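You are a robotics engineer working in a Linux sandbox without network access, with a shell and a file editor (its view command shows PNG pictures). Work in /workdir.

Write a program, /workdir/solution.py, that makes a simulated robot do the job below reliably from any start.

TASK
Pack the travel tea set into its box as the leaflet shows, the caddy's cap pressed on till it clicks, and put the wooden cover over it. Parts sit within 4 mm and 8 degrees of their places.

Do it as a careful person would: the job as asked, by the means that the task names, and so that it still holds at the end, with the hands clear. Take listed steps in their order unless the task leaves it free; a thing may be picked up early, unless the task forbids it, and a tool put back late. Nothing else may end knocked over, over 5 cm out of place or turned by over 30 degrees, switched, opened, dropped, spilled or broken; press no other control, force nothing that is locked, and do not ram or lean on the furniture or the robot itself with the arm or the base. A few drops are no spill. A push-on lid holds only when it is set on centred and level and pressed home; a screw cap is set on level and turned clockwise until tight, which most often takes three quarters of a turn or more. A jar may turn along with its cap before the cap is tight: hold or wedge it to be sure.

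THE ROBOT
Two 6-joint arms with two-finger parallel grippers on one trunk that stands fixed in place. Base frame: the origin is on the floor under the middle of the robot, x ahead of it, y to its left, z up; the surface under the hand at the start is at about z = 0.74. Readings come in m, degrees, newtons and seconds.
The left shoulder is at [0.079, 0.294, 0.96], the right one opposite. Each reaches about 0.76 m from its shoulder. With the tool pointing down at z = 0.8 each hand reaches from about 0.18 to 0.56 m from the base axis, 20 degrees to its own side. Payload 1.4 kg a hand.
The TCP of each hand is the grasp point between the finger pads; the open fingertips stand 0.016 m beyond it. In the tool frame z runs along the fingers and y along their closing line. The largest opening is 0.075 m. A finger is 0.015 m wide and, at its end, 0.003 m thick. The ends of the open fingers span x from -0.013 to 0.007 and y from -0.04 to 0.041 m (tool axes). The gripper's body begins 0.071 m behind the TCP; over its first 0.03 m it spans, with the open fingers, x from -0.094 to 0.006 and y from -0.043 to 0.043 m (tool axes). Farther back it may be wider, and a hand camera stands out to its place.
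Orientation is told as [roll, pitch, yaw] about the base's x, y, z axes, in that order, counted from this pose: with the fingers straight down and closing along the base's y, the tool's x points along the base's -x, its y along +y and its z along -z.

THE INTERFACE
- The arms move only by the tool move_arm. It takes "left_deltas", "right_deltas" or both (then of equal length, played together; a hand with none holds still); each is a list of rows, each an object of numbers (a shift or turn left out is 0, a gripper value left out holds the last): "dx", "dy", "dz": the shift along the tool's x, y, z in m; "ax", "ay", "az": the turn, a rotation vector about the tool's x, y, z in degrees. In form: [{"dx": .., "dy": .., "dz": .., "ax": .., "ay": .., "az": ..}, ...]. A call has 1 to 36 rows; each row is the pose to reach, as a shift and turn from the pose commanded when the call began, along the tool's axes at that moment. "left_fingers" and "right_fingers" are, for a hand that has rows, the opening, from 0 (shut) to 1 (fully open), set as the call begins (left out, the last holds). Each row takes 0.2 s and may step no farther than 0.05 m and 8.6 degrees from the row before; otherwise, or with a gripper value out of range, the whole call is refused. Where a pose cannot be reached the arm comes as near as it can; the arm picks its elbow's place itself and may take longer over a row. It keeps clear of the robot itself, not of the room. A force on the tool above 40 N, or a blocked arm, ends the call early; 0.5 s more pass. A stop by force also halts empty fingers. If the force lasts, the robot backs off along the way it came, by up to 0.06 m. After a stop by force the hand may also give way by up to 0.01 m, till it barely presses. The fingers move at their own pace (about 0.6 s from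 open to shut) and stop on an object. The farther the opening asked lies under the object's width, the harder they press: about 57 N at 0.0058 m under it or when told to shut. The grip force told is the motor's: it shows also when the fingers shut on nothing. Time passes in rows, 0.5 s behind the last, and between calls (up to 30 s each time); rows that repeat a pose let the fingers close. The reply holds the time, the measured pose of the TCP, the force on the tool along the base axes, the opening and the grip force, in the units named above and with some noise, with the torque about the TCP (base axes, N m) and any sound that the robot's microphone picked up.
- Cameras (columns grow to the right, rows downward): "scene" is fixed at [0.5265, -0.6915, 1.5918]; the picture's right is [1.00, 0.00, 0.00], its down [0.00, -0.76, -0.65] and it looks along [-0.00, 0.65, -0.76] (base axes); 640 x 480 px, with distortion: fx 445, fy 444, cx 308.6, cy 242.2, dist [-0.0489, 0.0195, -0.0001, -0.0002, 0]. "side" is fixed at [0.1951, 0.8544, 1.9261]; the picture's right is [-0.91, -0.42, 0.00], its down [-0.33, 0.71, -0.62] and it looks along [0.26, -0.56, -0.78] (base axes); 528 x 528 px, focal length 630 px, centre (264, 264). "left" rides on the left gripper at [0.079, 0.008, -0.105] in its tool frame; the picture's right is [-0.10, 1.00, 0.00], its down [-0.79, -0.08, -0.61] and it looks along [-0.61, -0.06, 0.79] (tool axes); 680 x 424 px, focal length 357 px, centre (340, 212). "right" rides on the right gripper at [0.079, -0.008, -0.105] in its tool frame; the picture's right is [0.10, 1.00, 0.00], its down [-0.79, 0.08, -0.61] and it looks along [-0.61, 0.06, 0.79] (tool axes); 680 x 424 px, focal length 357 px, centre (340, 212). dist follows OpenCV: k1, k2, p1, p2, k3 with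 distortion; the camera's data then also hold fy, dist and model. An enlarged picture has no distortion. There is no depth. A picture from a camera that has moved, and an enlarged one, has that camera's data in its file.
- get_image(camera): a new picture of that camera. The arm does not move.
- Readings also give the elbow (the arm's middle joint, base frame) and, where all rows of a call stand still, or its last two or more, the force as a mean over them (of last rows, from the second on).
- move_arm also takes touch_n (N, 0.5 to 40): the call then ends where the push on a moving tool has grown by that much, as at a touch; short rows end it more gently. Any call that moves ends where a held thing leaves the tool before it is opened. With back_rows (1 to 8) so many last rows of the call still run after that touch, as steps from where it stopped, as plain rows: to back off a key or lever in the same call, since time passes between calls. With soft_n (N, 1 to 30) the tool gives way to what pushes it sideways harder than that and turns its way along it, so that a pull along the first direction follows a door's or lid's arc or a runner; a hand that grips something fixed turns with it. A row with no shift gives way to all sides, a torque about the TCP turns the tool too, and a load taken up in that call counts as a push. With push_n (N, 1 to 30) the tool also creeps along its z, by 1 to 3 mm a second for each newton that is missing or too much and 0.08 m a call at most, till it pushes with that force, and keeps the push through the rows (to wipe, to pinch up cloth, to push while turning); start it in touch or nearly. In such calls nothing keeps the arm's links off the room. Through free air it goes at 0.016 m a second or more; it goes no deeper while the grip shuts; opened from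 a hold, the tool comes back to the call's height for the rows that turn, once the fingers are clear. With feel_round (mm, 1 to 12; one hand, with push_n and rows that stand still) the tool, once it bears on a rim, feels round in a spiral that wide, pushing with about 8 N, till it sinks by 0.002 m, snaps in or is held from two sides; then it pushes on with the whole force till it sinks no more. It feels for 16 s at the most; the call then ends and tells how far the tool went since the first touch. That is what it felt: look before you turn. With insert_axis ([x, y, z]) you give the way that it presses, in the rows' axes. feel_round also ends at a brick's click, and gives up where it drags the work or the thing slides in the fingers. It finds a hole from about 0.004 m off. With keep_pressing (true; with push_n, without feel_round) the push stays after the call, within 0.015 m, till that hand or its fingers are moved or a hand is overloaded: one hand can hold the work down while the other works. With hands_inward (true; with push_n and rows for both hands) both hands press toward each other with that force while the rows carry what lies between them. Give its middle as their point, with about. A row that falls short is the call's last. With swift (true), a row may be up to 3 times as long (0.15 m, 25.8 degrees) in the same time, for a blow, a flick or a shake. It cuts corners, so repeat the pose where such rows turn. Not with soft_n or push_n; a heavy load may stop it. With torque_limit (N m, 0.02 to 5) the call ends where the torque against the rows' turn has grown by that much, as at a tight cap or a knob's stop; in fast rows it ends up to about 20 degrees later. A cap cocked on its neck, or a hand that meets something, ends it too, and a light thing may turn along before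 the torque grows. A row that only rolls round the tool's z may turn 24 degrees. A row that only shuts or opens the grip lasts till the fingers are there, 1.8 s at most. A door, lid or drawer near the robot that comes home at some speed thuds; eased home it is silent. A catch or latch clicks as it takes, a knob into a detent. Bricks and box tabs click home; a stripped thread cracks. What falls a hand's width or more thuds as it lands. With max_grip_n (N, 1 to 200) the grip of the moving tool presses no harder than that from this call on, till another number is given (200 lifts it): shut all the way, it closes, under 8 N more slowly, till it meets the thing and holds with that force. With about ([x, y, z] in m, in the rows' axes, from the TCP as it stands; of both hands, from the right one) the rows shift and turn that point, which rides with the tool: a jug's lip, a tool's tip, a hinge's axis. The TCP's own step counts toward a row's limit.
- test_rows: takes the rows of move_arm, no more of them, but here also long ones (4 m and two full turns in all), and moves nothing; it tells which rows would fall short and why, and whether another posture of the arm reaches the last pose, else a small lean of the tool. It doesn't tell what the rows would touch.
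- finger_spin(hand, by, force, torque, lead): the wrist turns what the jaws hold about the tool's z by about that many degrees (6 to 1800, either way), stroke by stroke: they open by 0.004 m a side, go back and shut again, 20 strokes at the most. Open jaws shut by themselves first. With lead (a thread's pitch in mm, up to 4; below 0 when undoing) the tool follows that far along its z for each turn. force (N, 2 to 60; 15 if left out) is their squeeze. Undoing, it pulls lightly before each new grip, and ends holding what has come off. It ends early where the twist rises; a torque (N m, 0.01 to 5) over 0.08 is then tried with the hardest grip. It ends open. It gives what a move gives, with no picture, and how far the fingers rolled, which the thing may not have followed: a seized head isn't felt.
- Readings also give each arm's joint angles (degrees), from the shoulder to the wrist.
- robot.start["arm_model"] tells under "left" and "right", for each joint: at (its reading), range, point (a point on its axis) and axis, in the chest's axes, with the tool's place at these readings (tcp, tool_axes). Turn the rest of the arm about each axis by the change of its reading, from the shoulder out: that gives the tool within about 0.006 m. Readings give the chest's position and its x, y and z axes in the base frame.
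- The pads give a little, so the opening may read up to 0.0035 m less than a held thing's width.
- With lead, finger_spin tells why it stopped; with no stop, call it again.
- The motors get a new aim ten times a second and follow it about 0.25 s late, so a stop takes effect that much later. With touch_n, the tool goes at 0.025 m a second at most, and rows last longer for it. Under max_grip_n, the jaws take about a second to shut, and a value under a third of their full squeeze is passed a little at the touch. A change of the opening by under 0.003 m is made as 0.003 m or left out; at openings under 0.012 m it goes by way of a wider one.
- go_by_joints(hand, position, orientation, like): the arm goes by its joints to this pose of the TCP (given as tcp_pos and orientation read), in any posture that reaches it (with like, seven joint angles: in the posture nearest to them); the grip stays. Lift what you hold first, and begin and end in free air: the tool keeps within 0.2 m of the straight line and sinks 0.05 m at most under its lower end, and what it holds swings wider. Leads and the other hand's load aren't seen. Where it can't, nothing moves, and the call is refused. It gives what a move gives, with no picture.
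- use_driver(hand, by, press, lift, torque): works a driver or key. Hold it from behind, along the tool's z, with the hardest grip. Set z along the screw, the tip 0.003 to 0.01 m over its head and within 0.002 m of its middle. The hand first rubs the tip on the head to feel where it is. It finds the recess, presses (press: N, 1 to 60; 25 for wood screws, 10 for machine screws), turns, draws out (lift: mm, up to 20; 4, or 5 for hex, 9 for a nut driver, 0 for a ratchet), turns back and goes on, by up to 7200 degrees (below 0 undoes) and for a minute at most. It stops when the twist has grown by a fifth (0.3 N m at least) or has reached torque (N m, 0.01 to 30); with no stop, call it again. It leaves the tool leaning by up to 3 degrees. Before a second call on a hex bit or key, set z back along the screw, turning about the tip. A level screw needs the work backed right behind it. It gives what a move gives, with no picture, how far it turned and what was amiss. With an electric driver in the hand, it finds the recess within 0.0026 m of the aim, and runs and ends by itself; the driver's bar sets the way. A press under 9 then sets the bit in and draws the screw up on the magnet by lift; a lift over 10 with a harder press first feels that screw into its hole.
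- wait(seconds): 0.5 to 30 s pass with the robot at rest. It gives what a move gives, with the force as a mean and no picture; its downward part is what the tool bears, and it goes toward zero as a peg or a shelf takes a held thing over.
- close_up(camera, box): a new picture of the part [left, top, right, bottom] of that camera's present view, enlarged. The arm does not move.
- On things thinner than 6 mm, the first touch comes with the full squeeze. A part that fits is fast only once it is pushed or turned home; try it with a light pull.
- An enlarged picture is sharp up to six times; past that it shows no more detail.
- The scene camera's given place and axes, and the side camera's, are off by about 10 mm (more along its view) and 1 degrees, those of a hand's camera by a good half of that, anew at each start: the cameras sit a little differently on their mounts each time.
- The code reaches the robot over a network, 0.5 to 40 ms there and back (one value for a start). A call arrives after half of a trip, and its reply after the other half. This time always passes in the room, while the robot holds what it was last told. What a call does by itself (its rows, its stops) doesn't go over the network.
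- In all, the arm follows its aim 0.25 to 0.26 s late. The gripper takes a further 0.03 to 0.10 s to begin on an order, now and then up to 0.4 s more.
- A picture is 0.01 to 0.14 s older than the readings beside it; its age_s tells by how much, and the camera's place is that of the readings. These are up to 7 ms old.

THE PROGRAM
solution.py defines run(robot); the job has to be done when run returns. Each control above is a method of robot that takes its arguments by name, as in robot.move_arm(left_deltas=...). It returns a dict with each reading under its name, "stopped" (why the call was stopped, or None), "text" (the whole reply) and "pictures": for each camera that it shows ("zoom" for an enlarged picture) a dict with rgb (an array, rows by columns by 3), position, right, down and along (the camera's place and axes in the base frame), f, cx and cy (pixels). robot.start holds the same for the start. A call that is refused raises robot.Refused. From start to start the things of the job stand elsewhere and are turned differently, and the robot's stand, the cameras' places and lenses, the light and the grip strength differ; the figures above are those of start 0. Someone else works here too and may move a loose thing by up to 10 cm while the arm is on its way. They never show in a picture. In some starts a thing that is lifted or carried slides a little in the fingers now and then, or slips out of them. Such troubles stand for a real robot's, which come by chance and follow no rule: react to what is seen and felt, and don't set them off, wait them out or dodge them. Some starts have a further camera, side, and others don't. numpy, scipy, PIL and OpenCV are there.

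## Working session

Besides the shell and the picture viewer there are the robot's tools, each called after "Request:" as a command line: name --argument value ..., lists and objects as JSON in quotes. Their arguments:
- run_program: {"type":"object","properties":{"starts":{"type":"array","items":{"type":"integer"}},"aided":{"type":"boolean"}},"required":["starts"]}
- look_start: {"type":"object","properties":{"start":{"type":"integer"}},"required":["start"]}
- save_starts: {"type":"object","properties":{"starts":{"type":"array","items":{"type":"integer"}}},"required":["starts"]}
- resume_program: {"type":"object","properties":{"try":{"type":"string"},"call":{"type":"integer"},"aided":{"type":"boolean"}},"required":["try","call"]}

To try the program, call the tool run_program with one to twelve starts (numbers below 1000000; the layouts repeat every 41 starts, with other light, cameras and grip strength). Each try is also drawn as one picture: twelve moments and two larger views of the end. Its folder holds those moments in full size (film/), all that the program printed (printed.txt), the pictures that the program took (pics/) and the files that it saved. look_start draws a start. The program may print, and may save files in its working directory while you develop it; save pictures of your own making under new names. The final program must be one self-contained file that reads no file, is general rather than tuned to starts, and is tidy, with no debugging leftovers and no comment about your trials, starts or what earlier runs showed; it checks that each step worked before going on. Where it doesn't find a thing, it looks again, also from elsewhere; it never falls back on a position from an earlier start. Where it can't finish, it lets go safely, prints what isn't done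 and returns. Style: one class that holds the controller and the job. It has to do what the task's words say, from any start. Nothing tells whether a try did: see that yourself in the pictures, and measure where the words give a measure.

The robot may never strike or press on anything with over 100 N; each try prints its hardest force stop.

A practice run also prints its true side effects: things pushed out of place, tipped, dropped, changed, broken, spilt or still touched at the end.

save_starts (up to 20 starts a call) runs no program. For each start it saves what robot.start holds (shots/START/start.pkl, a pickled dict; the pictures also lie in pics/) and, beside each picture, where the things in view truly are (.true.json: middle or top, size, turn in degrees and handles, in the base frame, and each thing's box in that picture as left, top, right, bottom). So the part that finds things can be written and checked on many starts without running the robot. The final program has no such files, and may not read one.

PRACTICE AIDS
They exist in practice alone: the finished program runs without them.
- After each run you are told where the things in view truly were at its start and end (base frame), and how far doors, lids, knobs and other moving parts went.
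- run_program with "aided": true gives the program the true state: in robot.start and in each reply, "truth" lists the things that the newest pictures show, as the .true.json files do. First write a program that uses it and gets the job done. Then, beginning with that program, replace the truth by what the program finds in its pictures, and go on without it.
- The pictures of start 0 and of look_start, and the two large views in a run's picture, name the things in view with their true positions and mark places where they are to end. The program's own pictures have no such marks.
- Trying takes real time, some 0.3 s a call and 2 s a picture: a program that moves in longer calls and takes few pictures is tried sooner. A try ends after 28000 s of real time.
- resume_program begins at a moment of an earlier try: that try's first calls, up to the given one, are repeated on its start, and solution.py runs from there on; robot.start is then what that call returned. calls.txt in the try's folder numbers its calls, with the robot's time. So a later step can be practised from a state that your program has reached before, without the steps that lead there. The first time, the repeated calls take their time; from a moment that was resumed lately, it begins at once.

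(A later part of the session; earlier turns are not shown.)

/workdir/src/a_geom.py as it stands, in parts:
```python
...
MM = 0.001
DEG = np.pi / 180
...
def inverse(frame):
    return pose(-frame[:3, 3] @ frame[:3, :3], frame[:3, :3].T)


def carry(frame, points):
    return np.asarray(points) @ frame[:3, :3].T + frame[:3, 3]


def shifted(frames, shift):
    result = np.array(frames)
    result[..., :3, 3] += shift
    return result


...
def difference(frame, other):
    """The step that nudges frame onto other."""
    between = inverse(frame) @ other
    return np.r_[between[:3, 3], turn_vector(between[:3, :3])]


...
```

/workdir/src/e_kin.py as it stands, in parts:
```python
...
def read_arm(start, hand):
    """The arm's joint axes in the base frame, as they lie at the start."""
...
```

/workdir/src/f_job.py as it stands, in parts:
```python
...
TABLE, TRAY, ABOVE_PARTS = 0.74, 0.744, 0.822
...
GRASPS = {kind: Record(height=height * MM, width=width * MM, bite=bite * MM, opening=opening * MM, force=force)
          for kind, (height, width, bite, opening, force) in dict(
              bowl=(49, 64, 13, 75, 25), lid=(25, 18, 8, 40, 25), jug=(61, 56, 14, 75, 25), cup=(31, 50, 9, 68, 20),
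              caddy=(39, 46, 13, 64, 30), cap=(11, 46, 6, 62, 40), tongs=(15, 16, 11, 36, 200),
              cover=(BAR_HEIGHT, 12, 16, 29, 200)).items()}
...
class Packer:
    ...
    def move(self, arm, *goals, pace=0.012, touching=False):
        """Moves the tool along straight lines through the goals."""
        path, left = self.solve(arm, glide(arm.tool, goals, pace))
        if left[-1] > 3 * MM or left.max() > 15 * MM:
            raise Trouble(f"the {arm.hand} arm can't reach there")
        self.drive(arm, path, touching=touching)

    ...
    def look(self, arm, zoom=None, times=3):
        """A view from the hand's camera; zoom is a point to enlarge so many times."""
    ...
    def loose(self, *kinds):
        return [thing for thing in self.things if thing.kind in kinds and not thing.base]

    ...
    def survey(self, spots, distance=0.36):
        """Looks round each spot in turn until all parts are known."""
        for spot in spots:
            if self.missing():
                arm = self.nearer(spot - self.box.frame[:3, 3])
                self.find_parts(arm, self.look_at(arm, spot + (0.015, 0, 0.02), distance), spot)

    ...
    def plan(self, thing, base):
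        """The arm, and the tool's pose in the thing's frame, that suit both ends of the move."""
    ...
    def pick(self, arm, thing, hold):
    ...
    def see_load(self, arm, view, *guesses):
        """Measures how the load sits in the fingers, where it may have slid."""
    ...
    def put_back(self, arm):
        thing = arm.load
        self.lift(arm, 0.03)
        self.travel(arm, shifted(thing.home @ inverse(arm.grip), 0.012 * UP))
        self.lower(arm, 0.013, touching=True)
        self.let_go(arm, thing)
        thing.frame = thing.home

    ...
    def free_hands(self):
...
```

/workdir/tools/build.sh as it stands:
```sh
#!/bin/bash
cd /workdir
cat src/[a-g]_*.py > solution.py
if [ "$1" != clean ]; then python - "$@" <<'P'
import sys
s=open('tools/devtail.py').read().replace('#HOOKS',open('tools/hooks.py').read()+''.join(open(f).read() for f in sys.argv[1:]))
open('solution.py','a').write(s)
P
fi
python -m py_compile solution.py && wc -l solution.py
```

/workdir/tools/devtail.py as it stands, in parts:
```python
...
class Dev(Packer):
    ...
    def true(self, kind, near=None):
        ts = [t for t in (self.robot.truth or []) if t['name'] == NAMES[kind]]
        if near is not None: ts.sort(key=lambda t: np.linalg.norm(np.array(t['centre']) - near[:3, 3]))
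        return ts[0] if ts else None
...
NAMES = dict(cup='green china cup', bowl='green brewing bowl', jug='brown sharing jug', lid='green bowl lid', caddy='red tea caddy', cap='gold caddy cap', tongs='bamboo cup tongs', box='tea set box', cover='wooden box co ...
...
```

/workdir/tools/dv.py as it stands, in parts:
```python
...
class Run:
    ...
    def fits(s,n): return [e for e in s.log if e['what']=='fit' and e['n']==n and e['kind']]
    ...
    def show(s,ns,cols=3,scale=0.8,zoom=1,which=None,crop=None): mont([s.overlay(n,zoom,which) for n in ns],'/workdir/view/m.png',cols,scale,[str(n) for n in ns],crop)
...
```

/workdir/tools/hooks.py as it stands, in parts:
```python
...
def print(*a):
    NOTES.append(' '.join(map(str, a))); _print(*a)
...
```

Request:
resume_program --try "022_start6" --call 162 --aided true

```text
start 6: the program ran to its end; ended at 691 s after 184 calls; force stops 0; side effects: none; picture: runs/023_start6/film.png
truly, at the start (base frame, m): tea set box middle [0.46, -0.01, 0.756], turned -90.0 degrees; green brewing bowl middle [0.51, -0.396, 0.769], turned 3.0 degrees; green bowl lid middle [0.506, 0.295, 0.758], turned 0.0 degrees; brown sharing jug middle [0.502, 0.387, 0.775], turned -90.0 degrees; green china cup middle [0.502, 0.203, 0.76], turned 0.0 degrees; green china cup middle [0.412, 0.385, 0.76], turned 0.0 degrees; green china cup middle [0.41, 0.295, 0.76], turned 0.0 degrees; green china cup middle [0.412, 0.205, 0.76], turned 0.0 degrees; red tea caddy middle [0.495, -0.214, 0.774], turned 3.0 degrees; bamboo cup tongs middle [0.415, -0.31, 0.752], turned -83.0 degrees; wooden box cover middle [0.673, 0.002, 0.801], turned -91.0 degrees; gold caddy cap middle [0.502, -0.301, 0.752], turned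 3.0 degrees; cream tea tray middle [0.47, 0.295, 0.747], turned -90.0 degrees; cream tea tray middle [0.47, -0.307, 0.747], turned -87.0 degrees
truly, at the end (base frame, m): tea set box middle [0.46, -0.01, 0.756], turned -90.0 degrees; green brewing bowl middle [0.499, 0.067, 0.777], turned 54.0 degrees; green bowl lid middle [0.499, 0.066, 0.81], turned -27.0 degrees; brown sharing jug middle [0.502, -0.013, 0.783], turned -89.0 degrees; green china cup middle [0.5, 0.206, 0.76], turned 0.0 degrees; green china cup middle [0.415, 0.388, 0.76], turned -1.0 degrees; green china cup middle [0.41, 0.297, 0.76], turned 0.0 degrees; green china cup middle [0.444, 0.246, 0.76], turned -2.0 degrees; red tea caddy middle [0.495, -0.214, 0.774], turned 3.0 degrees; bamboo cup tongs middle [0.415, -0.31, 0.752], turned -83.0 degrees; wooden box cover middle [0.673, 0.002, 0.801], turned -91.0 degrees; gold caddy cap middle [0.502, -0.301, 0.752], turned 3.0 degrees; cream tea tray middle [0.47, 0.295, 0.747], turned -90.0 degrees; striped towel middle [0.484, -0.581, 0.755], its own corners [[0.614, -0.546, 0.741], [0.363, -0.479, 0.741], [0.366, -0.686, 0.741], [0.618, -0.673, 0.744]], 34% lying open; cream tea tray middle [0.47, -0.307, 0.747], turned -87.0 degrees; green t-shirt middle [0.523, 0.618, 0.746], its own corners (two of the hem, then the upper outer ends) [[0.681, 0.667, 0.749], [0.68, 0.574, 0.747], [0.578, 0.52, 0.75], [0.578, 0.717, 0.737]], the middle of its top edge [0.706, 0.621, 0.742], 27% lying open
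0 15 200 (array([ 0.5,  0. , -0.6,  0.4, -0.1,  0. ]), 0, 0.0478) (array([-0.4,  0.1,  0.3, -0.1,  0.1,  0. ]), 1, 0.0478) 57.6
1 15 200 TROUBLE the cup isn't where it was 183
[([0.502, 0.204, 0.76], 0), ([0.412, 0.385, 0.76], 0), ([0.41, 0.295, 0.76], 0), ([0.443, 0.245, 0.76], 0)]
2 15 200 (array([ 0.2, -0.1, -0.3,  0.2, -0.1,  0. ]), 1, 0.0477) (array([-0.2,  0.1,  0.2, -0.2,  0.1, -0. ]), 0, 0.0477) 58.1
3 15 200 (array([ 0.1, -0. ,  0. , -0.2, -0.2,  0. ]), 0, 0.0477) (array([-0. ,  0. , -0.1,  0.2,  0.2, -0. ]), 0, 0.0477) 57.6
4 15 200 (array([ 0.9, -0.2, -1. ,  0.3, -0.2, -0. ]), 1, 0.0478) (array([-0.4,  0.3,  0.3,  0.4,  0.2, -0. ]), 1, 0.0478) 57.6
5 9 200 (array([ 0.2,  0.1, -0.3,  0.4, -0.2,  0. ]), 1, 0.0485) (array([-0.1, -0. ,  0. , -0.2,  0.1, -0. ]), 0, 0.0485) 57.6
6 9 200 (array([ 0.3, -0. , -0.3,  0.5, -0.4,  0. ]), 0, 0.048) (array([-0.2,  0. ,  0.2, -0.4,  0.2, -0. ]), 0, 0.048) 58.1
7 9 200 (array([ 0.1, -0. ,  0.1, -0.1, -0.3,  0. ]), 1, 0.0478) (array([-0.1, -0.1, -0.1,  0. ,  0.3, -0. ]), 0, 0.0478) 58.1
8 15 20 (array([ 0.6, -0.2, -0.5,  0. , -0. ,  0. ]), 0, 0.0477) (array([-0.2,  0.2,  0.2,  0.4, -0.1, -0. ]), 0, 0.0477) 17.1
9 15 20 (array([ 0.1, -0. , -0.1,  0.1, -0.1,  0. ]), 0, 0.0482) (array([-0.1,  0. ,  0.1, -0.1,  0. , -0. ]), 0, 0.0482) 16.9
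10 15 20 (array([ 0.2, -0.1, -0.3,  0.1,  0. ,  0. ]), 0, 0.0478) (array([-0.1,  0.1,  0.1, -0.1, -0. ,  0. ]), 0, 0.0478) 16.3
VERDICT FAIL cup [ 83. 134.  -8.] tilt 0 yaw 0; cup [ -2. 316. -18.] tilt 0 yaw 0; cup [ -7. 225. -28.] tilt 0 yaw 0; cup [ 27. 174. -38.] tilt 0 yaw 0; caddy [  -5. -121.   -8.] tilt 0 yaw 0; cap [   2. -208.  -59.] tilt 0 yaw 0; tongs [   1. -264.  -22.] tilt 0 yaw 7.0; cover [213.   12.  -11.5] tilt 0 yaw -1.0
real 545 cpu 39 sim 690.5 calls 345
```

```bash
cd /workdir && cat > /tmp/exp1.py <<'P'
RESUME = ('022_start6', 162)
def _work(self):
    for k, (bite, force) in enumerate([(9, 20)] * 6 + [(12, 200)] * 6):
        GRASPS['cup'].bite, GRASPS['cup'].force = bite * MM, force
        try:
            cups = sorted(self.loose('cup'), key=lambda t: t.frame[1, 3]); thing = cups[k % len(cups)]
            a, hold = self.plan(thing, self.box)
            self.pick(a, thing, hold)
            def rel():
                v = self.look(a); t = self.true('cup', thing.frame); g = a.grip
                self.see_load(a, v)
                return (difference(g, a.grip) / np.repeat([MM, DEG], 3)).round(1), t['tilt'], a.width
            start = a.tool
            self.move(a, shifted(start, (0, 0, 0.045)), shifted(start, (0, -0.1, 0.045)), shifted(start, (0, 0.05, 0.045)), shifted(start, (0, -0.1, 0.06)), shifted(start, (0, 0, 0.04)), pace=0.028); r1 = rel()
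            print(k, bite, force, r1, self.reply[a.hand + '_grip_force'])
            self.put_back(a)
        except Trouble as e:
            print(k, bite, force, 'TROUBLE', e, self.robot.n)
            try:
                self.free_hands()
                for t in self.loose('cup'): self.things.remove(t)
                self.survey([np.r_[self.box.home[:2, 3], TRAY] + (dx, 0.3, 0) for dx in (0, -0.04)])
                print([(t['centre'], t['tilt']) for t in self.robot.truth if t['name'] == NAMES['cup']])
            except Trouble as e: print('  again', e)
Dev.work = _work
Dev.take_stock = lambda self: None
P
tools/build.sh /tmp/exp1.py
```

```text
1645 solution.py
```

Request:
resume_program --try "022_start6" --call 162 --aided true

```text
start 6: the program ran to its end; ended at 739 s after 185 calls; force stops 0; side effects: none; picture: runs/024_start6/film.png
truly, at the start (base frame, m): tea set box middle [0.46, -0.01, 0.756], turned -90.0 degrees; green brewing bowl middle [0.51, -0.396, 0.769], turned 3.0 degrees; green bowl lid middle [0.506, 0.295, 0.758], turned 0.0 degrees; brown sharing jug middle [0.502, 0.387, 0.775], turned -90.0 degrees; green china cup middle [0.502, 0.203, 0.76], turned 0.0 degrees; green china cup middle [0.412, 0.385, 0.76], turned 0.0 degrees; green china cup middle [0.41, 0.295, 0.76], turned 0.0 degrees; green china cup middle [0.412, 0.205, 0.76], turned 0.0 degrees; red tea caddy middle [0.495, -0.214, 0.774], turned 3.0 degrees; bamboo cup tongs middle [0.415, -0.31, 0.752], turned -83.0 degrees; wooden box cover middle [0.673, 0.002, 0.801], turned -91.0 degrees; gold caddy cap middle [0.502, -0.301, 0.752], turned 3.0 degrees; cream tea tray middle [0.47, 0.295, 0.747], turned -90.0 degrees; cream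 tea tray middle [0.47, -0.307, 0.747], turned -87.0 degrees
truly, at the end (base frame, m): tea set box middle [0.46, -0.01, 0.756], turned -90.0 degrees; green brewing bowl middle [0.499, 0.067, 0.777], turned 54.0 degrees; green bowl lid middle [0.499, 0.066, 0.81], turned -27.0 degrees; brown sharing jug middle [0.502, -0.013, 0.783], turned -89.0 degrees; green china cup middle [0.501, 0.207, 0.76], turned -2.0 degrees; green china cup middle [0.414, 0.388, 0.76], turned 0.0 degrees; green china cup middle [0.411, 0.297, 0.76], turned -1.0 degrees; green china cup middle [0.444, 0.246, 0.76], turned 5.0 degrees; red tea caddy middle [0.495, -0.214, 0.774], turned 3.0 degrees; bamboo cup tongs middle [0.415, -0.31, 0.752], turned -83.0 degrees; wooden box cover middle [0.673, 0.002, 0.801], turned -91.0 degrees; gold caddy cap middle [0.502, -0.301, 0.752], turned 3.0 degrees; cream tea tray middle [0.47, 0.295, 0.747], turned -90.0 degrees; green t-shirt middle [0.523, 0.618, 0.746], its own corners (two of the hem, then the upper outer ends) [[0.681, 0.667, 0.749], [0.68, 0.574, 0.747], [0.578, 0.52, 0.75], [0.578, 0.717, 0.737]], the middle of its top edge [0.706, 0.621, 0.742], 27% lying open; striped towel middle [0.484, -0.581, 0.755], its own corners [[0.614, -0.546, 0.741], [0.363, -0.479, 0.741], [0.366, -0.686, 0.741], [0.618, -0.673, 0.744]], 34% lying open; cream tea tray middle [0.47, -0.307, 0.747], turned -87.0 degrees
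0 9 20 (array([ 0.9, -0.5, -0.8, -0.4, -0.2,  0. ]), 0, 0.0485) 15.9
1 9 20 TROUBLE the cup isn't where it was 180
[([0.501, 0.205, 0.76], 0), ([0.412, 0.385, 0.76], 0), ([0.41, 0.295, 0.76], 0), ([0.443, 0.245, 0.76], 0)]
2 9 20 (array([ 0.1, -0. , -0.1,  0.1, -0.1,  0. ]), 0, 0.0483) 16.7
3 9 20 (array([ 0.1,  1.6, -1.5,  2.2,  0.5, -0. ]), 4, 0.0482) 16.4
4 9 20 (array([ 0.9,  1.6, -1.9,  3.3, -1. , -0. ]), 4, 0.0482) 16.8
5 9 20 (array([ 1.9,  2.6, -1.1,  5.4, -2.2, -0. ]), 5, 0.048) 16.6
6 12 200 (array([ 0.2, -0.1, -0.2,  0.1, -0.1, -0. ]), 0, 0.0478) 57.7
7 12 200 (array([ 0.5, -0.2, -0.3, -0.8, -0.3, -0. ]), 2, 0.0478) 57.8
8 12 200 (array([ 1. , -0.7, -0.9, -0.5, -0.2,  0. ]), 1, 0.0478) 57.3
9 12 200 (array([ 1.5, -0.6,  0.3, -0.8, -2.5, -0. ]), 2, 0.0478) 58.3
10 12 200 (array([ 0.2, -0.3, -0.6, -0. , -0. , -0. ]), 1, 0.0478) 57.8
11 12 200 (array([ 0.4,  0.2, -0.8, -0. , -0.1,  0. ]), 1, 0.0478) 58.4
VERDICT FAIL cup [ 84. 135.  -8.] tilt 0 yaw 0; cup [ -3. 316. -18.] tilt 0 yaw 0; cup [ -6. 225. -28.] tilt 0 yaw 0; cup [ 27. 174. -38.] tilt 0 yaw 0; caddy [  -5. -121.   -8.] tilt 0 yaw 0; cap [   2. -208.  -59.] tilt 0 yaw 0; tongs [   1. -264.  -22.] tilt 0 yaw 7.0; cover [213.   12.  -11.5] tilt 0 yaw -1.0
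real 600 cpu 39 sim 739.3 calls 346
```

```bash
cd /workdir/tools && python - <<'P'
from dv import *
R=Run('022_start6')
R.show([98,102,104,106],2,1,which=['jug','box'])
for n in (98,100,102,104,106,108):
    for e in R.fits(n):
        if e['kind']=='jug': m=e['match']; print(n,(carry(inverse(R.views[n]['tool']),m['frame'][:3,3])*1000).round(1),round(m['quality'],2),round(m['seen'],2),m['count'])
c=R.arms['left'].chain if hasattr(R.arms['left'],'chain') else read_arm(R.start,'left')
print(c.limits/DEG)
P
cat ../src/b_shapebits.py | sed -n 60,106p; cat ../src/e_kin.py; cat ../src/a_geom.py | sed -n 1,91p
```

```text
98 [16.8  0.7 55.8] 0.74 0.72 68
98 [15.7  0.6 56.8] 0.66 0.7 59
98 [18.6  1.7 53.9] 0.72 0.7 64
98 [15.1  0.2 57.5] 0.66 0.73 62
98 [10.4 -0.6 55. ] 0.44 0.67 38
98 [11.4  0.2 59.4] 0.41 0.7 38
98 [10.8  0.  59.2] 0.38 0.72 36
98 [13.9  0.1 58.5] 0.73 0.72 68
98 [11.7  0.1 59.4] 0.38 0.7 35
98 [11.2 -0.2 59.1] 0.32 0.71 30
98 [14.6  0.2 58. ] 0.81 0.73 76
98 [13.9  0.1 58.5] 0.72 0.72 67
98 [17.1  1.3 62.9] 0.5 0.74 48
98 [16.8  0.7 55.8] 0.74 0.72 68
98 [21.1  0.5 51.5] 0.58 0.71 52
98 [19.1  1.8 67.1] 0.53 0.78 54
98 [22.3  2.7 49.8] 0.68 0.69 59
98 [23.1  0.6 58.8] 0.59 0.76 57
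98 [21.1  2.  65.5] 0.52 0.81 54
98 [23.2  2.  49.1] 0.62 0.69 54
98 [24.  -0.2 60.3] 0.61 0.79 60
98 [22.8  0.4 64.3] 0.61 0.8 62
98 [25.3 -1.  56.9] 0.52 0.77 50
98 [24.1 -0.5 62. ] 0.59 0.81 60
98 [26.7 -0.7 63.3] 0.5 0.86 53
98 [ 4.3 -0.3 58.5] 0.22 0.72 21
98 [ 5.7 -0.2 61. ] 0.34 0.72 33
98 [ 5.7  0.4 63.4] 0.4 0.75 40
98 [ 9.5 -0.5 55.4] 0.3 0.66 26
98 [11.3  0.4 60. ] 0.44 0.73 42
98 [ 9.5 -0.6 64.8] 0.42 0.75 42
98 [13.9  0.2 58.5] 0.73 0.71 66
98 [12.8 -0.  62.7] 0.45 0.75 44
98 [14.1  0.5 64.9] 0.41 0.75 40
98 [15.7  0.6 56.8] 0.66 0.7 59
98 [18.5  0.6 60.9] 0.36 0.75 35
98 [20.2  1.1 62.7] 0.52 0.77 51
98 [21.3  1.1 54.1] 0.61 0.73 57
98 [23.   0.5 59.2] 0.55 0.75 52
98 [20.4  1.  65.9] 0.48 0.79 48
98 [25.9 -1.3 52.3] 0.43 0.74 40
98 [24.8  1.5 58.7] 0.43 0.76 41
98 [25.9  1.2 64.4] 0.28 0.8 28
98 [29.5  0.8 50.9] 0.4 0.74 37
98 [28.7  1.5 57.7] 0.45 0.78 44
98 [35.2  0.2 54.6] 0.35 0.76 33
98 [13.9  0.2 58.5] 0.72 0.72 67
98 [14.6  0.2 58. ] 0.8 0.73 74
100 [16.2 -1.  55.5] 0.52 0.71 47
100 [14.9 -0.5 56.6] 0.42 0.71 38
100 [16.1 -1.  58.1] 0.41 0.72 38
100 [15.4 -0.9 54.8] 0.58 0.71 52
100 [ 8.1  0.5 54.4] 0.42 0.66 36
100 [ 7.5  0.4 53.8] 0.36 0.65 31
100 [ 7.3  1.1 64.6] 0.37 0.75 37
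100 [ 9.1  0.9 54.2] 0.44 0.66 37
100 [10.8 -0.  60.8] 0.4 0.7 37
100 [10.6  0.4 63.4] 0.4 0.75 40
100 [11.3  0.2 52.8] 0.63 0.68 54
100 [12.1  0.2 63.9] 0.49 0.74 47
100 [13.8 -1.2 66. ] 0.44 0.75 43
100 [16.2 -1.  55.5] 0.52 0.71 47
100 [16.6 -0.2 60.3] 0.34 0.72 32
100 [17.5 -0.9 65.5] 0.34 0.75 33
100 [21.3 -1.  55. ] 0.43 0.73 40
100 [22.5  0.4 57.9] 0.43 0.76 41
100 [21.8  0.6 65. ] 0.32 0.76 31
100 [25.9  1.2 51.2] 0.45 0.74 41
100 [26.2  0.5 57.7] 0.45 0.78 44
100 [33.6  1.8 55.8] 0.39 0.77 37
100 [28.8  1.9 53.7] 0.47 0.79 46
100 [33.9  1.8 52.1] 0.38 0.8 38
100 [34.7  2.2 57.4] 0.4 0.78 39
100 [ 3.9 -0.9 57. ] 0.41 0.66 36
100 [ 6.1  1.4 59.6] 0.34 0.69 31
100 [ 5.8  1.8 64.6] 0.35 0.74 35
100 [ 8.6  0.8 54.4] 0.4 0.65 34
100 [ 8.6  0.8 61.7] 0.38 0.72 35
100 [10.5  0.2 64.2] 0.42 0.74 41
100 [12.   0.1 56.8] 0.36 0.67 31
100 [12.3  0.2 61. ] 0.49 0.71 45
100 [13.4  0.1 66.7] 0.38 0.75 37
100 [14.9 -0.5 56.6] 0.42 0.71 38
100 [18.3  0.3 58.4] 0.4 0.72 36
100 [20.2  1.1 62.9] 0.28 0.74 27
100 [21.7  0.7 54.5] 0.45 0.73 41
100 [23.   1.4 57.6] 0.33 0.74 31
100 [23.9  1.3 62.8] 0.4 0.76 38
100 [27.   0.2 51. ] 0.49 0.74 45
100 [27.6  0.6 56.1] 0.27 0.75 25
100 [30.2  0.7 58.7] 0.26 0.75 25
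100 [30.6  0.8 50. ] 0.35 0.75 33
100 [32.9  2.1 53.6] 0.41 0.77 39
100 [34.9  2.  56.9] 0.45 0.79 44
100 [11.6  0.2 52.5] 0.63 0.68 54
100 [11.5  0.2 52.8] 0.69 0.67 59
102 [13.1 -0.1 51.4] 0.74 0.67 64
102 [12.7  0.4 51.8] 0.76 0.67 65
102 [12.3  0.3 52. ] 0.76 0.68 65
102 [12.8  0.8 51.7] 0.61 0.7 54
102 [ 2.   0.8 53.5] 0.39 0.68 34
102 [ 9.9  0.1 53. ] 0.5 0.65 42
102 [ 9.5  0.5 52.9] 0.5 0.65 43
102 [12.1  0.3 52.1] 0.77 0.68 66
102 [10.8  0.1 52.8] 0.55 0.65 46
102 [ 9.7  0.5 52.9] 0.51 0.65 43
102 [12.3  0.  52. ] 0.8 0.68 69
102 [12.4 -0.  52. ] 0.79 0.68 68
102 [10.1  0.1 52.9] 0.49 0.65 41
102 [13.1 -0.1 51.4] 0.74 0.67 64
102 [12.5 -0.2 51.9] 0.77 0.68 66
102 [13.2  0.  62.7] 0.44 0.69 34
102 [13.2 -0.2 51.3] 0.77 0.67 66
102 [16.6 -1.4 56.3] 0.59 0.67 41
102 [17.  -0.6 60.9] 0.65 0.73 49
102 [13.5 -0.5 51. ] 0.81 0.67 70
102 [19.7 -1.5 56. ] 0.68 0.68 47
102 [20.7 -1.7 58.6] 0.78 0.69 54
102 [17.1 -0.1 55.6] 0.57 0.78 54
102 [23.  -1.7 55.4] 0.53 0.71 40
102 [23.7 -1.9 59.9] 0.66 0.74 47
102 [-2.9  0.3 54.1] 0.26 0.66 23
102 [-1.5  0.1 58. ] 0.34 0.69 31
102 [ 1.3 -0.  59.2] 0.34 0.69 32
102 [ 2.8 -0.1 53.3] 0.28 0.67 24
102 [ 6.6  1.  56.2] 0.4 0.67 35
102 [ 8.8  0.4 58.3] 0.61 0.67 53
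102 [ 9.9 -0.  49.9] 0.58 0.66 49
102 [10.8  0.2 53.1] 0.58 0.65 49
102 [10.1  0.2 61.1] 0.54 0.72 50
102 [12.7  0.4 51.8] 0.76 0.67 65
102 [11.8 -0.3 57.3] 0.52 0.69 44
102 [12.   0.4 63. ] 0.52 0.7 43
102 [16.1 -0.1 51.2] 0.47 0.69 41
102 [16.9 -0.  55.8] 0.6 0.64 40
102 [18.  -0.1 60.6] 0.39 0.68 27
102 [18.3 -0.5 52.4] 0.4 0.72 36
102 [18.2 -0.6 57.9] 0.69 0.7 49
102 [21.8 -0.3 58.9] 0.42 0.67 28
102 [25.6  1.2 47.1] 0.4 0.7 35
102 [27.1  0.6 50.8] 0.37 0.73 33
102 [24.6 -1.3 59. ] 0.62 0.71 43
102 [12.6 -0.2 51.7] 0.77 0.68 66
102 [13.7  0.  50.9] 0.7 0.69 61
104 [16.2 -0.6 48.4] 0.65 0.66 55
104 [11.3 -0.  53. ] 0.69 0.67 59
104 [10.7  0.  53.4] 0.64 0.67 55
104 [10.4  0.2 53.9] 0.68 0.7 61
104 [ 4.2  1.7 50.6] 0.34 0.64 28
104 [ 8.3  0.1 54. ] 0.5 0.65 42
104 [ 7.9  0.2 53.5] 0.47 0.64 40
104 [10.6  0.  53.4] 0.64 0.67 55
104 [ 9.3  0.1 54.1] 0.52 0.66 44
104 [ 8.6  0.  53.6] 0.51 0.65 43
104 [11.  -0.6 53.1] 0.54 0.68 47
104 [12.8 -0.4 51.5] 0.61 0.67 52
104 [12.7 -1.5 61.4] 0.51 0.72 47
104 [16.2 -0.6 48.4] 0.65 0.66 55
104 [15.5 -1.  48.9] 0.63 0.66 53
104 [14.  -0.6 60.7] 0.44 0.73 41
104 [17.6  0.2 47.3] 0.67 0.65 55
104 [21.8  0.1 52.3] 0.62 0.7 55
104 [21.4  0.5 55.8] 0.6 0.75 56
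104 [23.7  0.1 41.5] 0.68 0.65 55
104 [22.4 -0.1 52.9] 0.6 0.73 55
104 [21.3  0.5 58.5] 0.58 0.75 55
104 [25.   0.4 48.8] 0.59 0.73 54
104 [22.4  0.3 55.6] 0.58 0.76 55
104 [22.2  0.1 60.1] 0.52 0.81 50
104 [ 0.  -1.3 52. ] 0.3 0.64 25
104 [ 3.3  0.5 55.1] 0.3 0.65 26
104 [ 3.7  0.3 58.1] 0.31 0.7 29
104 [ 6.2  0.9 49.9] 0.35 0.63 28
104 [ 9.1  0.1 54.3] 0.56 0.65 47
104 [ 7.3  0.4 59. ] 0.48 0.68 42
104 [10.1 -0.1 49.8] 0.54 0.65 45
104 [ 9.3  0.1 54.2] 0.55 0.65 46
104 [10.7 -0.1 60.7] 0.41 0.71 38
104 [11.3 -0.  53. ] 0.69 0.67 59
104 [14.4 -1.2 54.4] 0.46 0.7 41
104 [14.5 -0.5 60.3] 0.49 0.72 46
104 [16.9 -0.1 50.8] 0.46 0.69 40
104 [16.9  0.1 54.9] 0.56 0.7 50
104 [19.5  0.9 58.9] 0.49 0.73 46
104 [20.3  1.5 50.8] 0.38 0.72 34
104 [22.5  0.1 52.6] 0.6 0.72 54
104 [22.9 -0.1 57.7] 0.48 0.75 44
104 [25.6  0.7 46.5] 0.6 0.7 52
104 [24.7 -0.  53.6] 0.44 0.74 41
104 [27.2  1.2 55.3] 0.27 0.75 25
104 [10.7  0.  53.4] 0.64 0.67 55
104 [10.4  0.2 53.9] 0.68 0.7 61
106 [15.  -1.2 49.3] 0.69 0.67 59
106 [10.5  0.2 53.8] 0.67 0.7 60
106 [16.9 -2.  48.2] 0.61 0.66 51
106 [13.4 -0.8 50.9] 0.69 0.67 59
106 [-0.7  3.  53.3] 0.42 0.68 37
106 [ 7.8 -0.7 56.2] 0.62 0.69 55
106 [ 8.2  0.4 54.1] 0.5 0.67 44
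106 [10.6 -0.  53.5] 0.67 0.67 58
106 [10.6  0.1 53.5] 0.69 0.67 59
106 [ 8.7  0.1 54.2] 0.55 0.66 47
106 [11.3 -0.1 53. ] 0.73 0.67 63
106 [10.7 -0.2 53.4] 0.66 0.69 58
106 [14.1 -2.2 56.9] 0.56 0.68 48
106 [15.  -1.2 49.3] 0.69 0.67 59
106 [17.  -2.  47.5] 0.61 0.66 51
106 [16.  -0.6 60.7] 0.62 0.78 61
106 [18.9 -0.1 46. ] 0.73 0.64 59
106 [17.2 -0.9 56.7] 0.68 0.74 63
106 [16.9 -0.8 60.7] 0.58 0.75 51
106 [19.5 -0.4 45.5] 0.69 0.66 57
106 [17.1 -0.4 59.8] 0.68 0.77 66
106 [23.2 -0.1 58.8] 0.44 0.73 35
106 [21.1  1.  51.9] 0.59 0.77 57
106 [17.2 -0.5 60.2] 0.74 0.78 71
106 [25.3 -0.4 57.6] 0.52 0.76 45
106 [-3.  1. 55.] 0.38 0.67 33
106 [-3.4  0.9 58.8] 0.28 0.7 26
106 [-1.5  0.6 62.1] 0.31 0.73 30
106 [ 2.5 -0.7 53.3] 0.42 0.66 36
106 [ 4.  0. 59.] 0.46 0.7 42
106 [ 5.   0.4 60.9] 0.36 0.7 33
106 [ 8.7  0.5 52.2] 0.51 0.68 44
106 [10.6  0.1 53.5] 0.7 0.67 60
106 [10.2  0.2 60.4] 0.44 0.72 41
106 [10.5  0.2 53.8] 0.67 0.7 60
106 [12.3  0.  57.9] 0.5 0.72 46
106 [13.6 -0.5 62. ] 0.48 0.73 45
106 [14.6 -0.7 53.1] 0.52 0.72 47
106 [17.6  0.1 55.6] 0.62 0.74 58
106 [18.   0.1 59.9] 0.42 0.73 33
106 [20.1  0.1 51.4] 0.57 0.73 52
106 [19.2  0.1 57.4] 0.52 0.76 49
106 [22.8 -0.6 59.2] 0.53 0.73 41
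106 [23.1 -0.1 51.2] 0.43 0.77 41
106 [23.5 -0.5 55.6] 0.44 0.78 43
106 [27.6  0.  55.5] 0.43 0.76 38
106 [19.8 -1.9 59.6] 0.6 0.77 53
106 [17.9 -1.2 57.9] 0.61 0.77 59
108 [17.4 -1.  47.2] 0.68 0.66 57
108 [15.3 -1.2 49.1] 0.67 0.67 57
108 [18.1 -0.2 46.6] 0.68 0.65 56
108 [15.4 -1.4 49. ] 0.47 0.67 40
108 [ 9.5  0.1 53.9] 0.55 0.65 46
108 [ 8.5 -0.2 53.8] 0.47 0.65 40
108 [ 9.3 -0.3 52.2] 0.51 0.65 44
108 [10.6  0.  53.5] 0.67 0.68 58
108 [14.1 -1.2 50.1] 0.49 0.65 41
108 [13.6 -1.8 49. ] 0.54 0.62 44
108 [14.8 -1.7 49.6] 0.52 0.67 44
108 [15.9 -1.3 48.6] 0.63 0.66 53
108 [13.9 -1.8 57.3] 0.49 0.69 44
108 [17.4 -1.  47.2] 0.68 0.66 57
108 [17.8 -0.1 47. ] 0.72 0.65 59
108 [18.4  0.4 58.4] 0.47 0.72 43
108 [18.8 -0.2 46. ] 0.72 0.64 58
108 [21.6 -2.3 52.8] 0.53 0.72 48
108 [21.4 -2.  54.7] 0.55 0.74 51
108 [23.7 -2.3 40.8] 0.7 0.63 55
108 [22.3 -3.2 53.2] 0.72 0.74 66
108 [21.2 -1.  57.7] 0.52 0.74 48
108 [25.5 -2.  46.6] 0.57 0.73 51
108 [22.6 -2.4 53.4] 0.6 0.75 56
108 [25.6 -1.9 56.6] 0.47 0.75 39
108 [ 2.4 -1.8 51.4] 0.34 0.64 29
108 [ 4.1 -1.9 54.5] 0.38 0.66 33
108 [ 5.8 -1.  58.9] 0.35 0.68 32
108 [ 7.5 -1.  49.7] 0.36 0.65 30
108 [ 9.1  0.2 54. ] 0.47 0.64 39
108 [ 8.3 -0.2 59.2] 0.35 0.68 31
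108 [11.5 -0.3 49.2] 0.42 0.66 35
108 [14.3 -1.8 52.2] 0.44 0.68 38
108 [13.8 -1.7 57.3] 0.54 0.69 49
108 [15.3 -1.2 49.1] 0.67 0.67 57
108 [16.6 -1.8 53.3] 0.41 0.68 36
108 [18.8 -0.5 56.1] 0.47 0.7 42
108 [19.2 -0.8 47.5] 0.41 0.67 35
108 [21.1 -0.8 52.5] 0.55 0.69 48
108 [22.5 -1.1 54.3] 0.3 0.65 21
108 [25.2 -2.1 43.9] 0.58 0.7 51
108 [22.5 -1.3 52. ] 0.54 0.74 50
108 [26.  -1.6 53. ] 0.33 0.7 28
108 [26.2 -2.3 45. ] 0.58 0.71 51
108 [27.9 -2.5 48.9] 0.36 0.74 33
108 [29.7 -1.7 51.5] 0.37 0.74 34
108 [21.4 -2.5 54.6] 0.62 0.73 57
108 [22.7 -3.  51.3] 0.55 0.74 51
[[-148.  173.]
 [ -88.  118.]
 [   2.  175.]
 [ -88.   88.]
 [   2.  178.]
 [-118.  118.]]

def cone(start, end, radii, paint, count=14):
    return Record(start=np.array(start) * MM, end=np.array(end) * MM, radii=np.array(radii) * MM,
                  paint=paint, count=count)


def turned_body(profile):
    """Rough distance to a body of revolution with this (height, radius) profile."""
    heights, radii = np.array(profile, float).T * MM

    def distance(points):
        z = points[..., 2]
        side = np.hypot(points[..., 0], points[..., 1]) - np.interp(z, heights, radii)
        return np.maximum(side, np.maximum(heights[0] - z, z - heights[-1]))
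    return distance


def block(x, y, low, high, centre=(0, 0)):
    middle, half = np.r_[centre, (low + high) / 2] * MM, np.array([x, y, (high - low) / 2]) * MM
    return lambda points: (np.abs(points - middle) - half).max(-1)


def union(*bodies):
    return lambda points: np.min([body(points) for body in bodies], 0)


def shape(edges, cones, body, height, radius):
    return Record(edges=np.vstack(edges), cones=cones, body=body, height=height * MM, radius=radius * MM)


def overlap(thing, other):
    """Whether two things would reach into each other."""
    return any(second.shape.body(carry(inverse(second.frame) @ first.frame, first.shape.edges[:, :3])).min() < -2 * MM
               or np.linalg.norm(first.frame[:3, 3] - second.frame[:3, 3]) < 0.02
               for first, second in ((thing, other), (other, thing)))


def vessel(paint, lip_paint, foot, base, rim, lip):
    """A cup-like shape, white inside, from (height, radius) pairs."""
    wall = -np.degrees(np.arctan2(rim[1] - base[1], rim[0] - base[0]))
    edges = [level_edge(circle(base[1]), base[0], wall, -75, OUTLINE, paint),
             level_edge(circle(rim[1]), rim[0], wall, 45, OUTLINE, paint),
             level_edge(circle(rim[1], count=32), rim[0], wall, 45, RIDGE, ANY),
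             level_edge(circle(lip[1]), lip[0], 45, 180 + wall, OUTLINE, ANY),
             level_edge(circle(lip[1]), lip[0], 45, 180 + wall, RIDGE, lip_paint)]
    side = cone((0, 0, base[0]), (0, 0, rim[0]), (base[1], rim[1]), paint)
    return shape(edges, [side], turned_body([(0, foot), base, rim, (lip[0] + 0.01, rim[1])]), lip[0], rim[1])
# -------------------------------------------------------------- kinematics

JOINTS = [0, 1, 3, 4, 5, 6]


def read_arm(start, hand):
    """The arm's joint axes in the base frame, as they lie at the start."""
    model = start["arm_model"][hand]
    chest = pose(start["chest position"], Rotation.from_matrix(np.transpose(start["chest axes"])).as_matrix())
    tool = pose(model["tcp"], Rotation.from_matrix(np.transpose(model["tool_axes"])).as_matrix())
    return Record(zero=np.array(model["at"])[JOINTS] * DEG, limits=np.array(model["range"])[JOINTS] * DEG,
                  points=carry(chest, np.array(model["point"])[JOINTS]),
                  axes=unit(np.array(model["axis"])[JOINTS]) @ chest[:3, :3].T, tool=chest @ tool)


def forward(chain, angles):
    """Tool poses for rows of joint angles, and how each joint shifts and turns the tool."""
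    angles = np.atleast_2d(angles)
    frames, points, axes = np.tile(np.eye(4), (len(angles), 1, 1)), [], []
    for point, axis, angle in zip(chain.points, chain.axes, (angles - chain.zero).T):
        points.append(frames[:, :3, :3] @ point + frames[:, :3, 3])
        axes.append(frames[:, :3, :3] @ axis)
        joint = np.tile(np.eye(4), (len(angles), 1, 1))
        joint[:, :3, :3] = turn(angle[:, None] * axis)
        joint[:, :3, 3] = point - joint[:, :3, :3] @ point
        frames = frames @ joint
    frames = frames @ chain.tool
    points, axes = np.array(points), np.array(axes)
    return frames, np.concatenate([np.cross(axes, frames[:, :3, 3] - points), axes], 2).transpose(1, 2, 0)


def true_tools(chain, angles, errors):
    """Tool poses of an arm with six joint offsets and a displaced flange."""
    return forward(chain, np.add(angles, errors[:6]))[0] @ nudged(np.eye(4), errors[6:])


def pose_errors(goals, frames):
    turns = turn_vector(goals[:, :3, :3] @ frames[:, :3, :3].transpose(0, 2, 1))
    return np.c_[goals[:, :3, 3] - frames[:, :3, 3], turns]


def backward(chain, goals, limits, seed):
    """Joint angles that come nearest to each goal, and the distance that is left."""
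    goals, weights = np.array(goals), np.array([1, 1, 1, 0.3, 0.3, 0.3])
    angles = np.tile(seed, (len(goals), 1))
    for _ in range(40):
        frames, effects = forward(chain, angles)
        errors, effects = pose_errors(goals, frames) * weights, effects * weights[:, None]
        left = np.linalg.norm(errors, axis=1)
        if left.max() < 1e-6:
            break
        damping = (1e-5 + 0.05 * left ** 2)[:, None, None] * np.eye(6)
        across = effects.transpose(0, 2, 1)
        steps = np.linalg.solve(across @ effects + damping, across @ errors[..., None])[..., 0]
        steps /= np.maximum(1, np.abs(steps).max(1, keepdims=True) / 0.4)
        angles = np.clip(angles + steps, *limits.T)
    return angles, left


def glide(start, goals, pace):
    """Poses along straight lines through the goals, slowing down toward the last."""
    path = []
    for number, goal in enumerate(goals, 1):
        shift, swing = goal[:3, 3] - start[:3, 3], yaw_of(goal @ inverse(start))
        rest = turn_vector(start[:3, :3].T @ turn(-swing * UP) @ goal[:3, :3])
        length = max(np.linalg.norm(shift), np.hypot(swing, np.linalg.norm(rest)) * 0.3, 1e-6)
        marks, step = [length], 0.002 if number == len(goals) else pace / 2
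        while marks[-1] > step:
            marks.append(marks[-1] - step)
            step = min(2 * step, pace, max(marks[-1] / 2, pace / 4))
        path += [pose(start[:3, 3] + share * shift, turn(share * swing * UP) @ start[:3, :3] @ turn(share * rest))
                 for share in np.array(marks[::-1]) / length]
        start = goal


"""Packs the travel tea set into its box and puts the cover over it.

The hand cameras do the measuring: edge models of the fingers, the box and the
parts are fitted to their pictures.  Views of the box calibrate the arms; each
part is then picked and set down under the eye of the hand that carries it.
Poses are 4 x 4 matrices in the base frame, in metres.
"""
from types import SimpleNamespace as Record

import cv2
import numpy as np
from scipy.optimize import least_squares
from scipy.spatial.transform import Rotation

MM = 0.001
DEG = np.pi / 180
UP = np.array([0.0, 0.0, 1.0])


# ---------------------------------------------------------------- geometry

def turn(vector):
    return Rotation.from_rotvec(vector).as_matrix()


def turn_vector(matrix):
    return Rotation.from_matrix(matrix).as_rotvec()


def pose(position=(0, 0, 0), rotation=np.eye(3)):
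    result = np.eye(4)
    result[:3, :3], result[:3, 3] = rotation, position
    return result


def upright(position, yaw=0.0):
    return pose(position, turn(yaw * UP))


def inverse(frame):
    return pose(-frame[:3, 3] @ frame[:3, :3], frame[:3, :3].T)


def carry(frame, points):
    return np.asarray(points) @ frame[:3, :3].T + frame[:3, 3]


def shifted(frames, shift):
    result = np.array(frames)
    result[..., :3, 3] += shift
    return result


def nudged(frame, step):
    """The frame after a shift and a turn along its own axes."""
    return frame @ pose(step[:3], turn(step[3:]))


def difference(frame, other):
    """The step that nudges frame onto other."""
    between = inverse(frame) @ other
    return np.r_[between[:3, 3], turn_vector(between[:3, :3])]


def yaw_of(frame):
    return np.arctan2(frame[1, 0] - frame[0, 1], frame[0, 0] + frame[1, 1])


def levelled(frame, height):
    return upright((*frame[:2, 3], height), yaw_of(frame))


def lean_of(frame):
    return np.arccos(np.clip(frame[2, 2], -1, 1))


def unit(vectors):
    return vectors / np.maximum(np.linalg.norm(vectors, axis=-1, keepdims=True), 1e-12)


def spread(shift, height, lean, yaw):
    """Standard deviations of a pose, from millimetres and degrees."""
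    return np.array([shift * MM, shift * MM, height * MM, lean * DEG, lean * DEG, yaw * DEG])


def tool_pose(position, tilt, heading, roll=0.0):
    """Fingers tilted from straight down toward the heading, then rolled."""
    facing = turn(heading * UP) @ turn([0, -tilt, 0]) @ np.diag([-1.0, 1.0, -1.0])
    return pose(position, facing @ turn(roll * UP))
```

View /workdir/view/m.png

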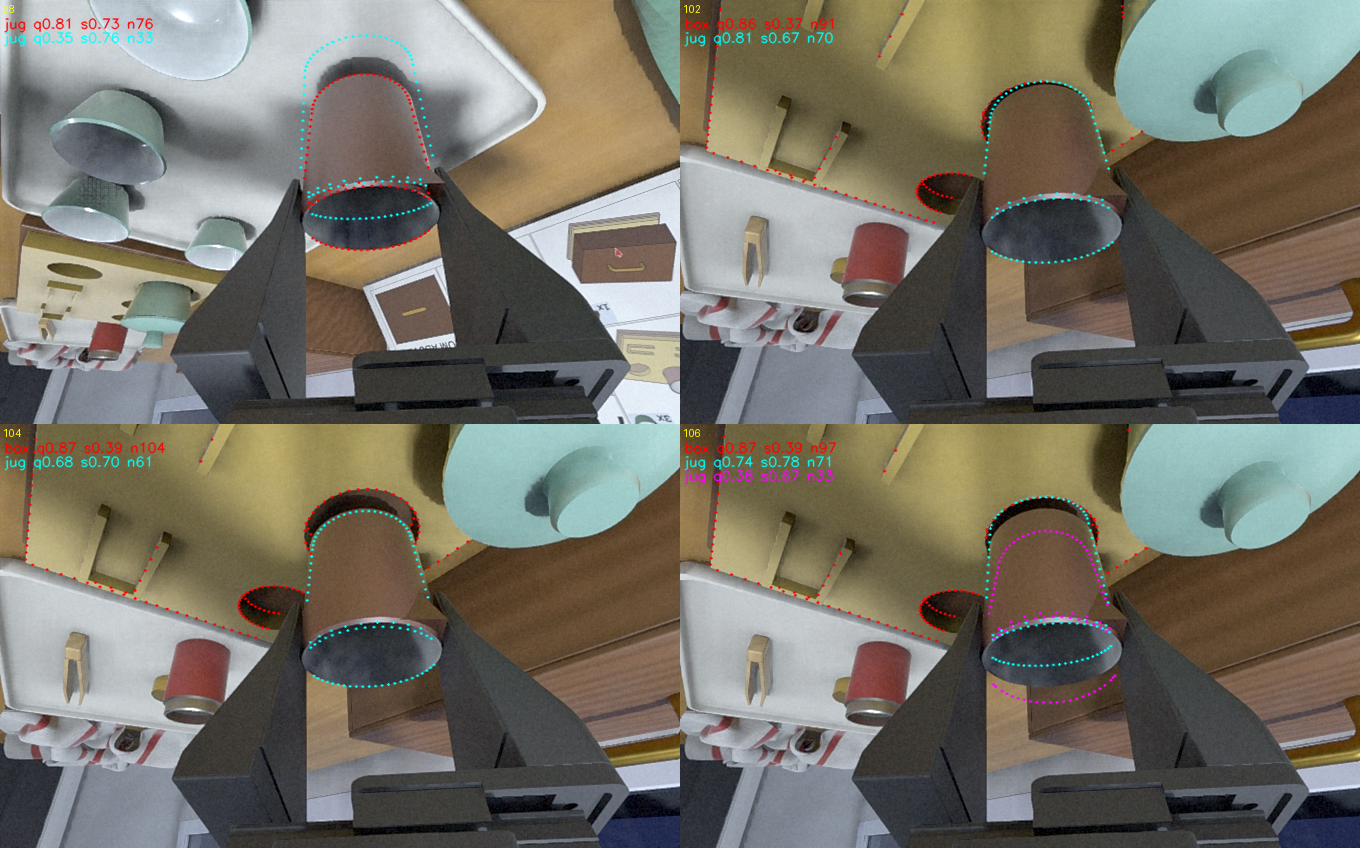

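```bash
cd /workdir/tools && cat miss2.py && python miss2.py 022_start6 104 jug
```

```text
from dv import *
def marks(R,n,items,scale=3,reach=4):
    v=R.view(n); im=cv2.resize(gam(R.rgb(n)),None,fx=scale,fy=scale,interpolation=cv2.INTER_CUBIC)
    for model,f,others in items:
        P,N,C=facing_edges(v,model,f,others); px=project(v,carry(f,P)); ok=in_sight(v,px); px,N,C=px[ok],N[ok],C[ok]
        off,found,painted=trace(v,px,N,C,reach)
        for p,nn,o,fo,pa in zip(px,N,off,found,painted):
            q=((p+.5)*scale-.5).round().astype(int); cv2.circle(im,tuple(q),1,(255,0,0) if not fo else (255,0,255) if not pa else (0,255,0) if abs(o)<1.2 else (0,0,255),-1)
            if fo and abs(o)>=1.2: cv2.circle(im,tuple(((p+o*nn+.5)*scale-.5).round().astype(int)),1,(255,255,0),-1)
    return im
def bestfit(R,n,kind): 
    e=max([e for e in R.fits(n) if e['kind']==kind],key=lambda e:e['match']['quality']*e['match']['count'])
    return e['match']['frame'],[(SHAPES[a],b) for a,b in e['others'] if a]
if __name__=='__main__':
    R=Run(sys.argv[1]); n=int(sys.argv[2])
    Image.fromarray(marks(R,n,[(SHAPES[k],*bestfit(R,n,k)) for k in sys.argv[3:]],2.7)).save('/workdir/view/m.png')
```

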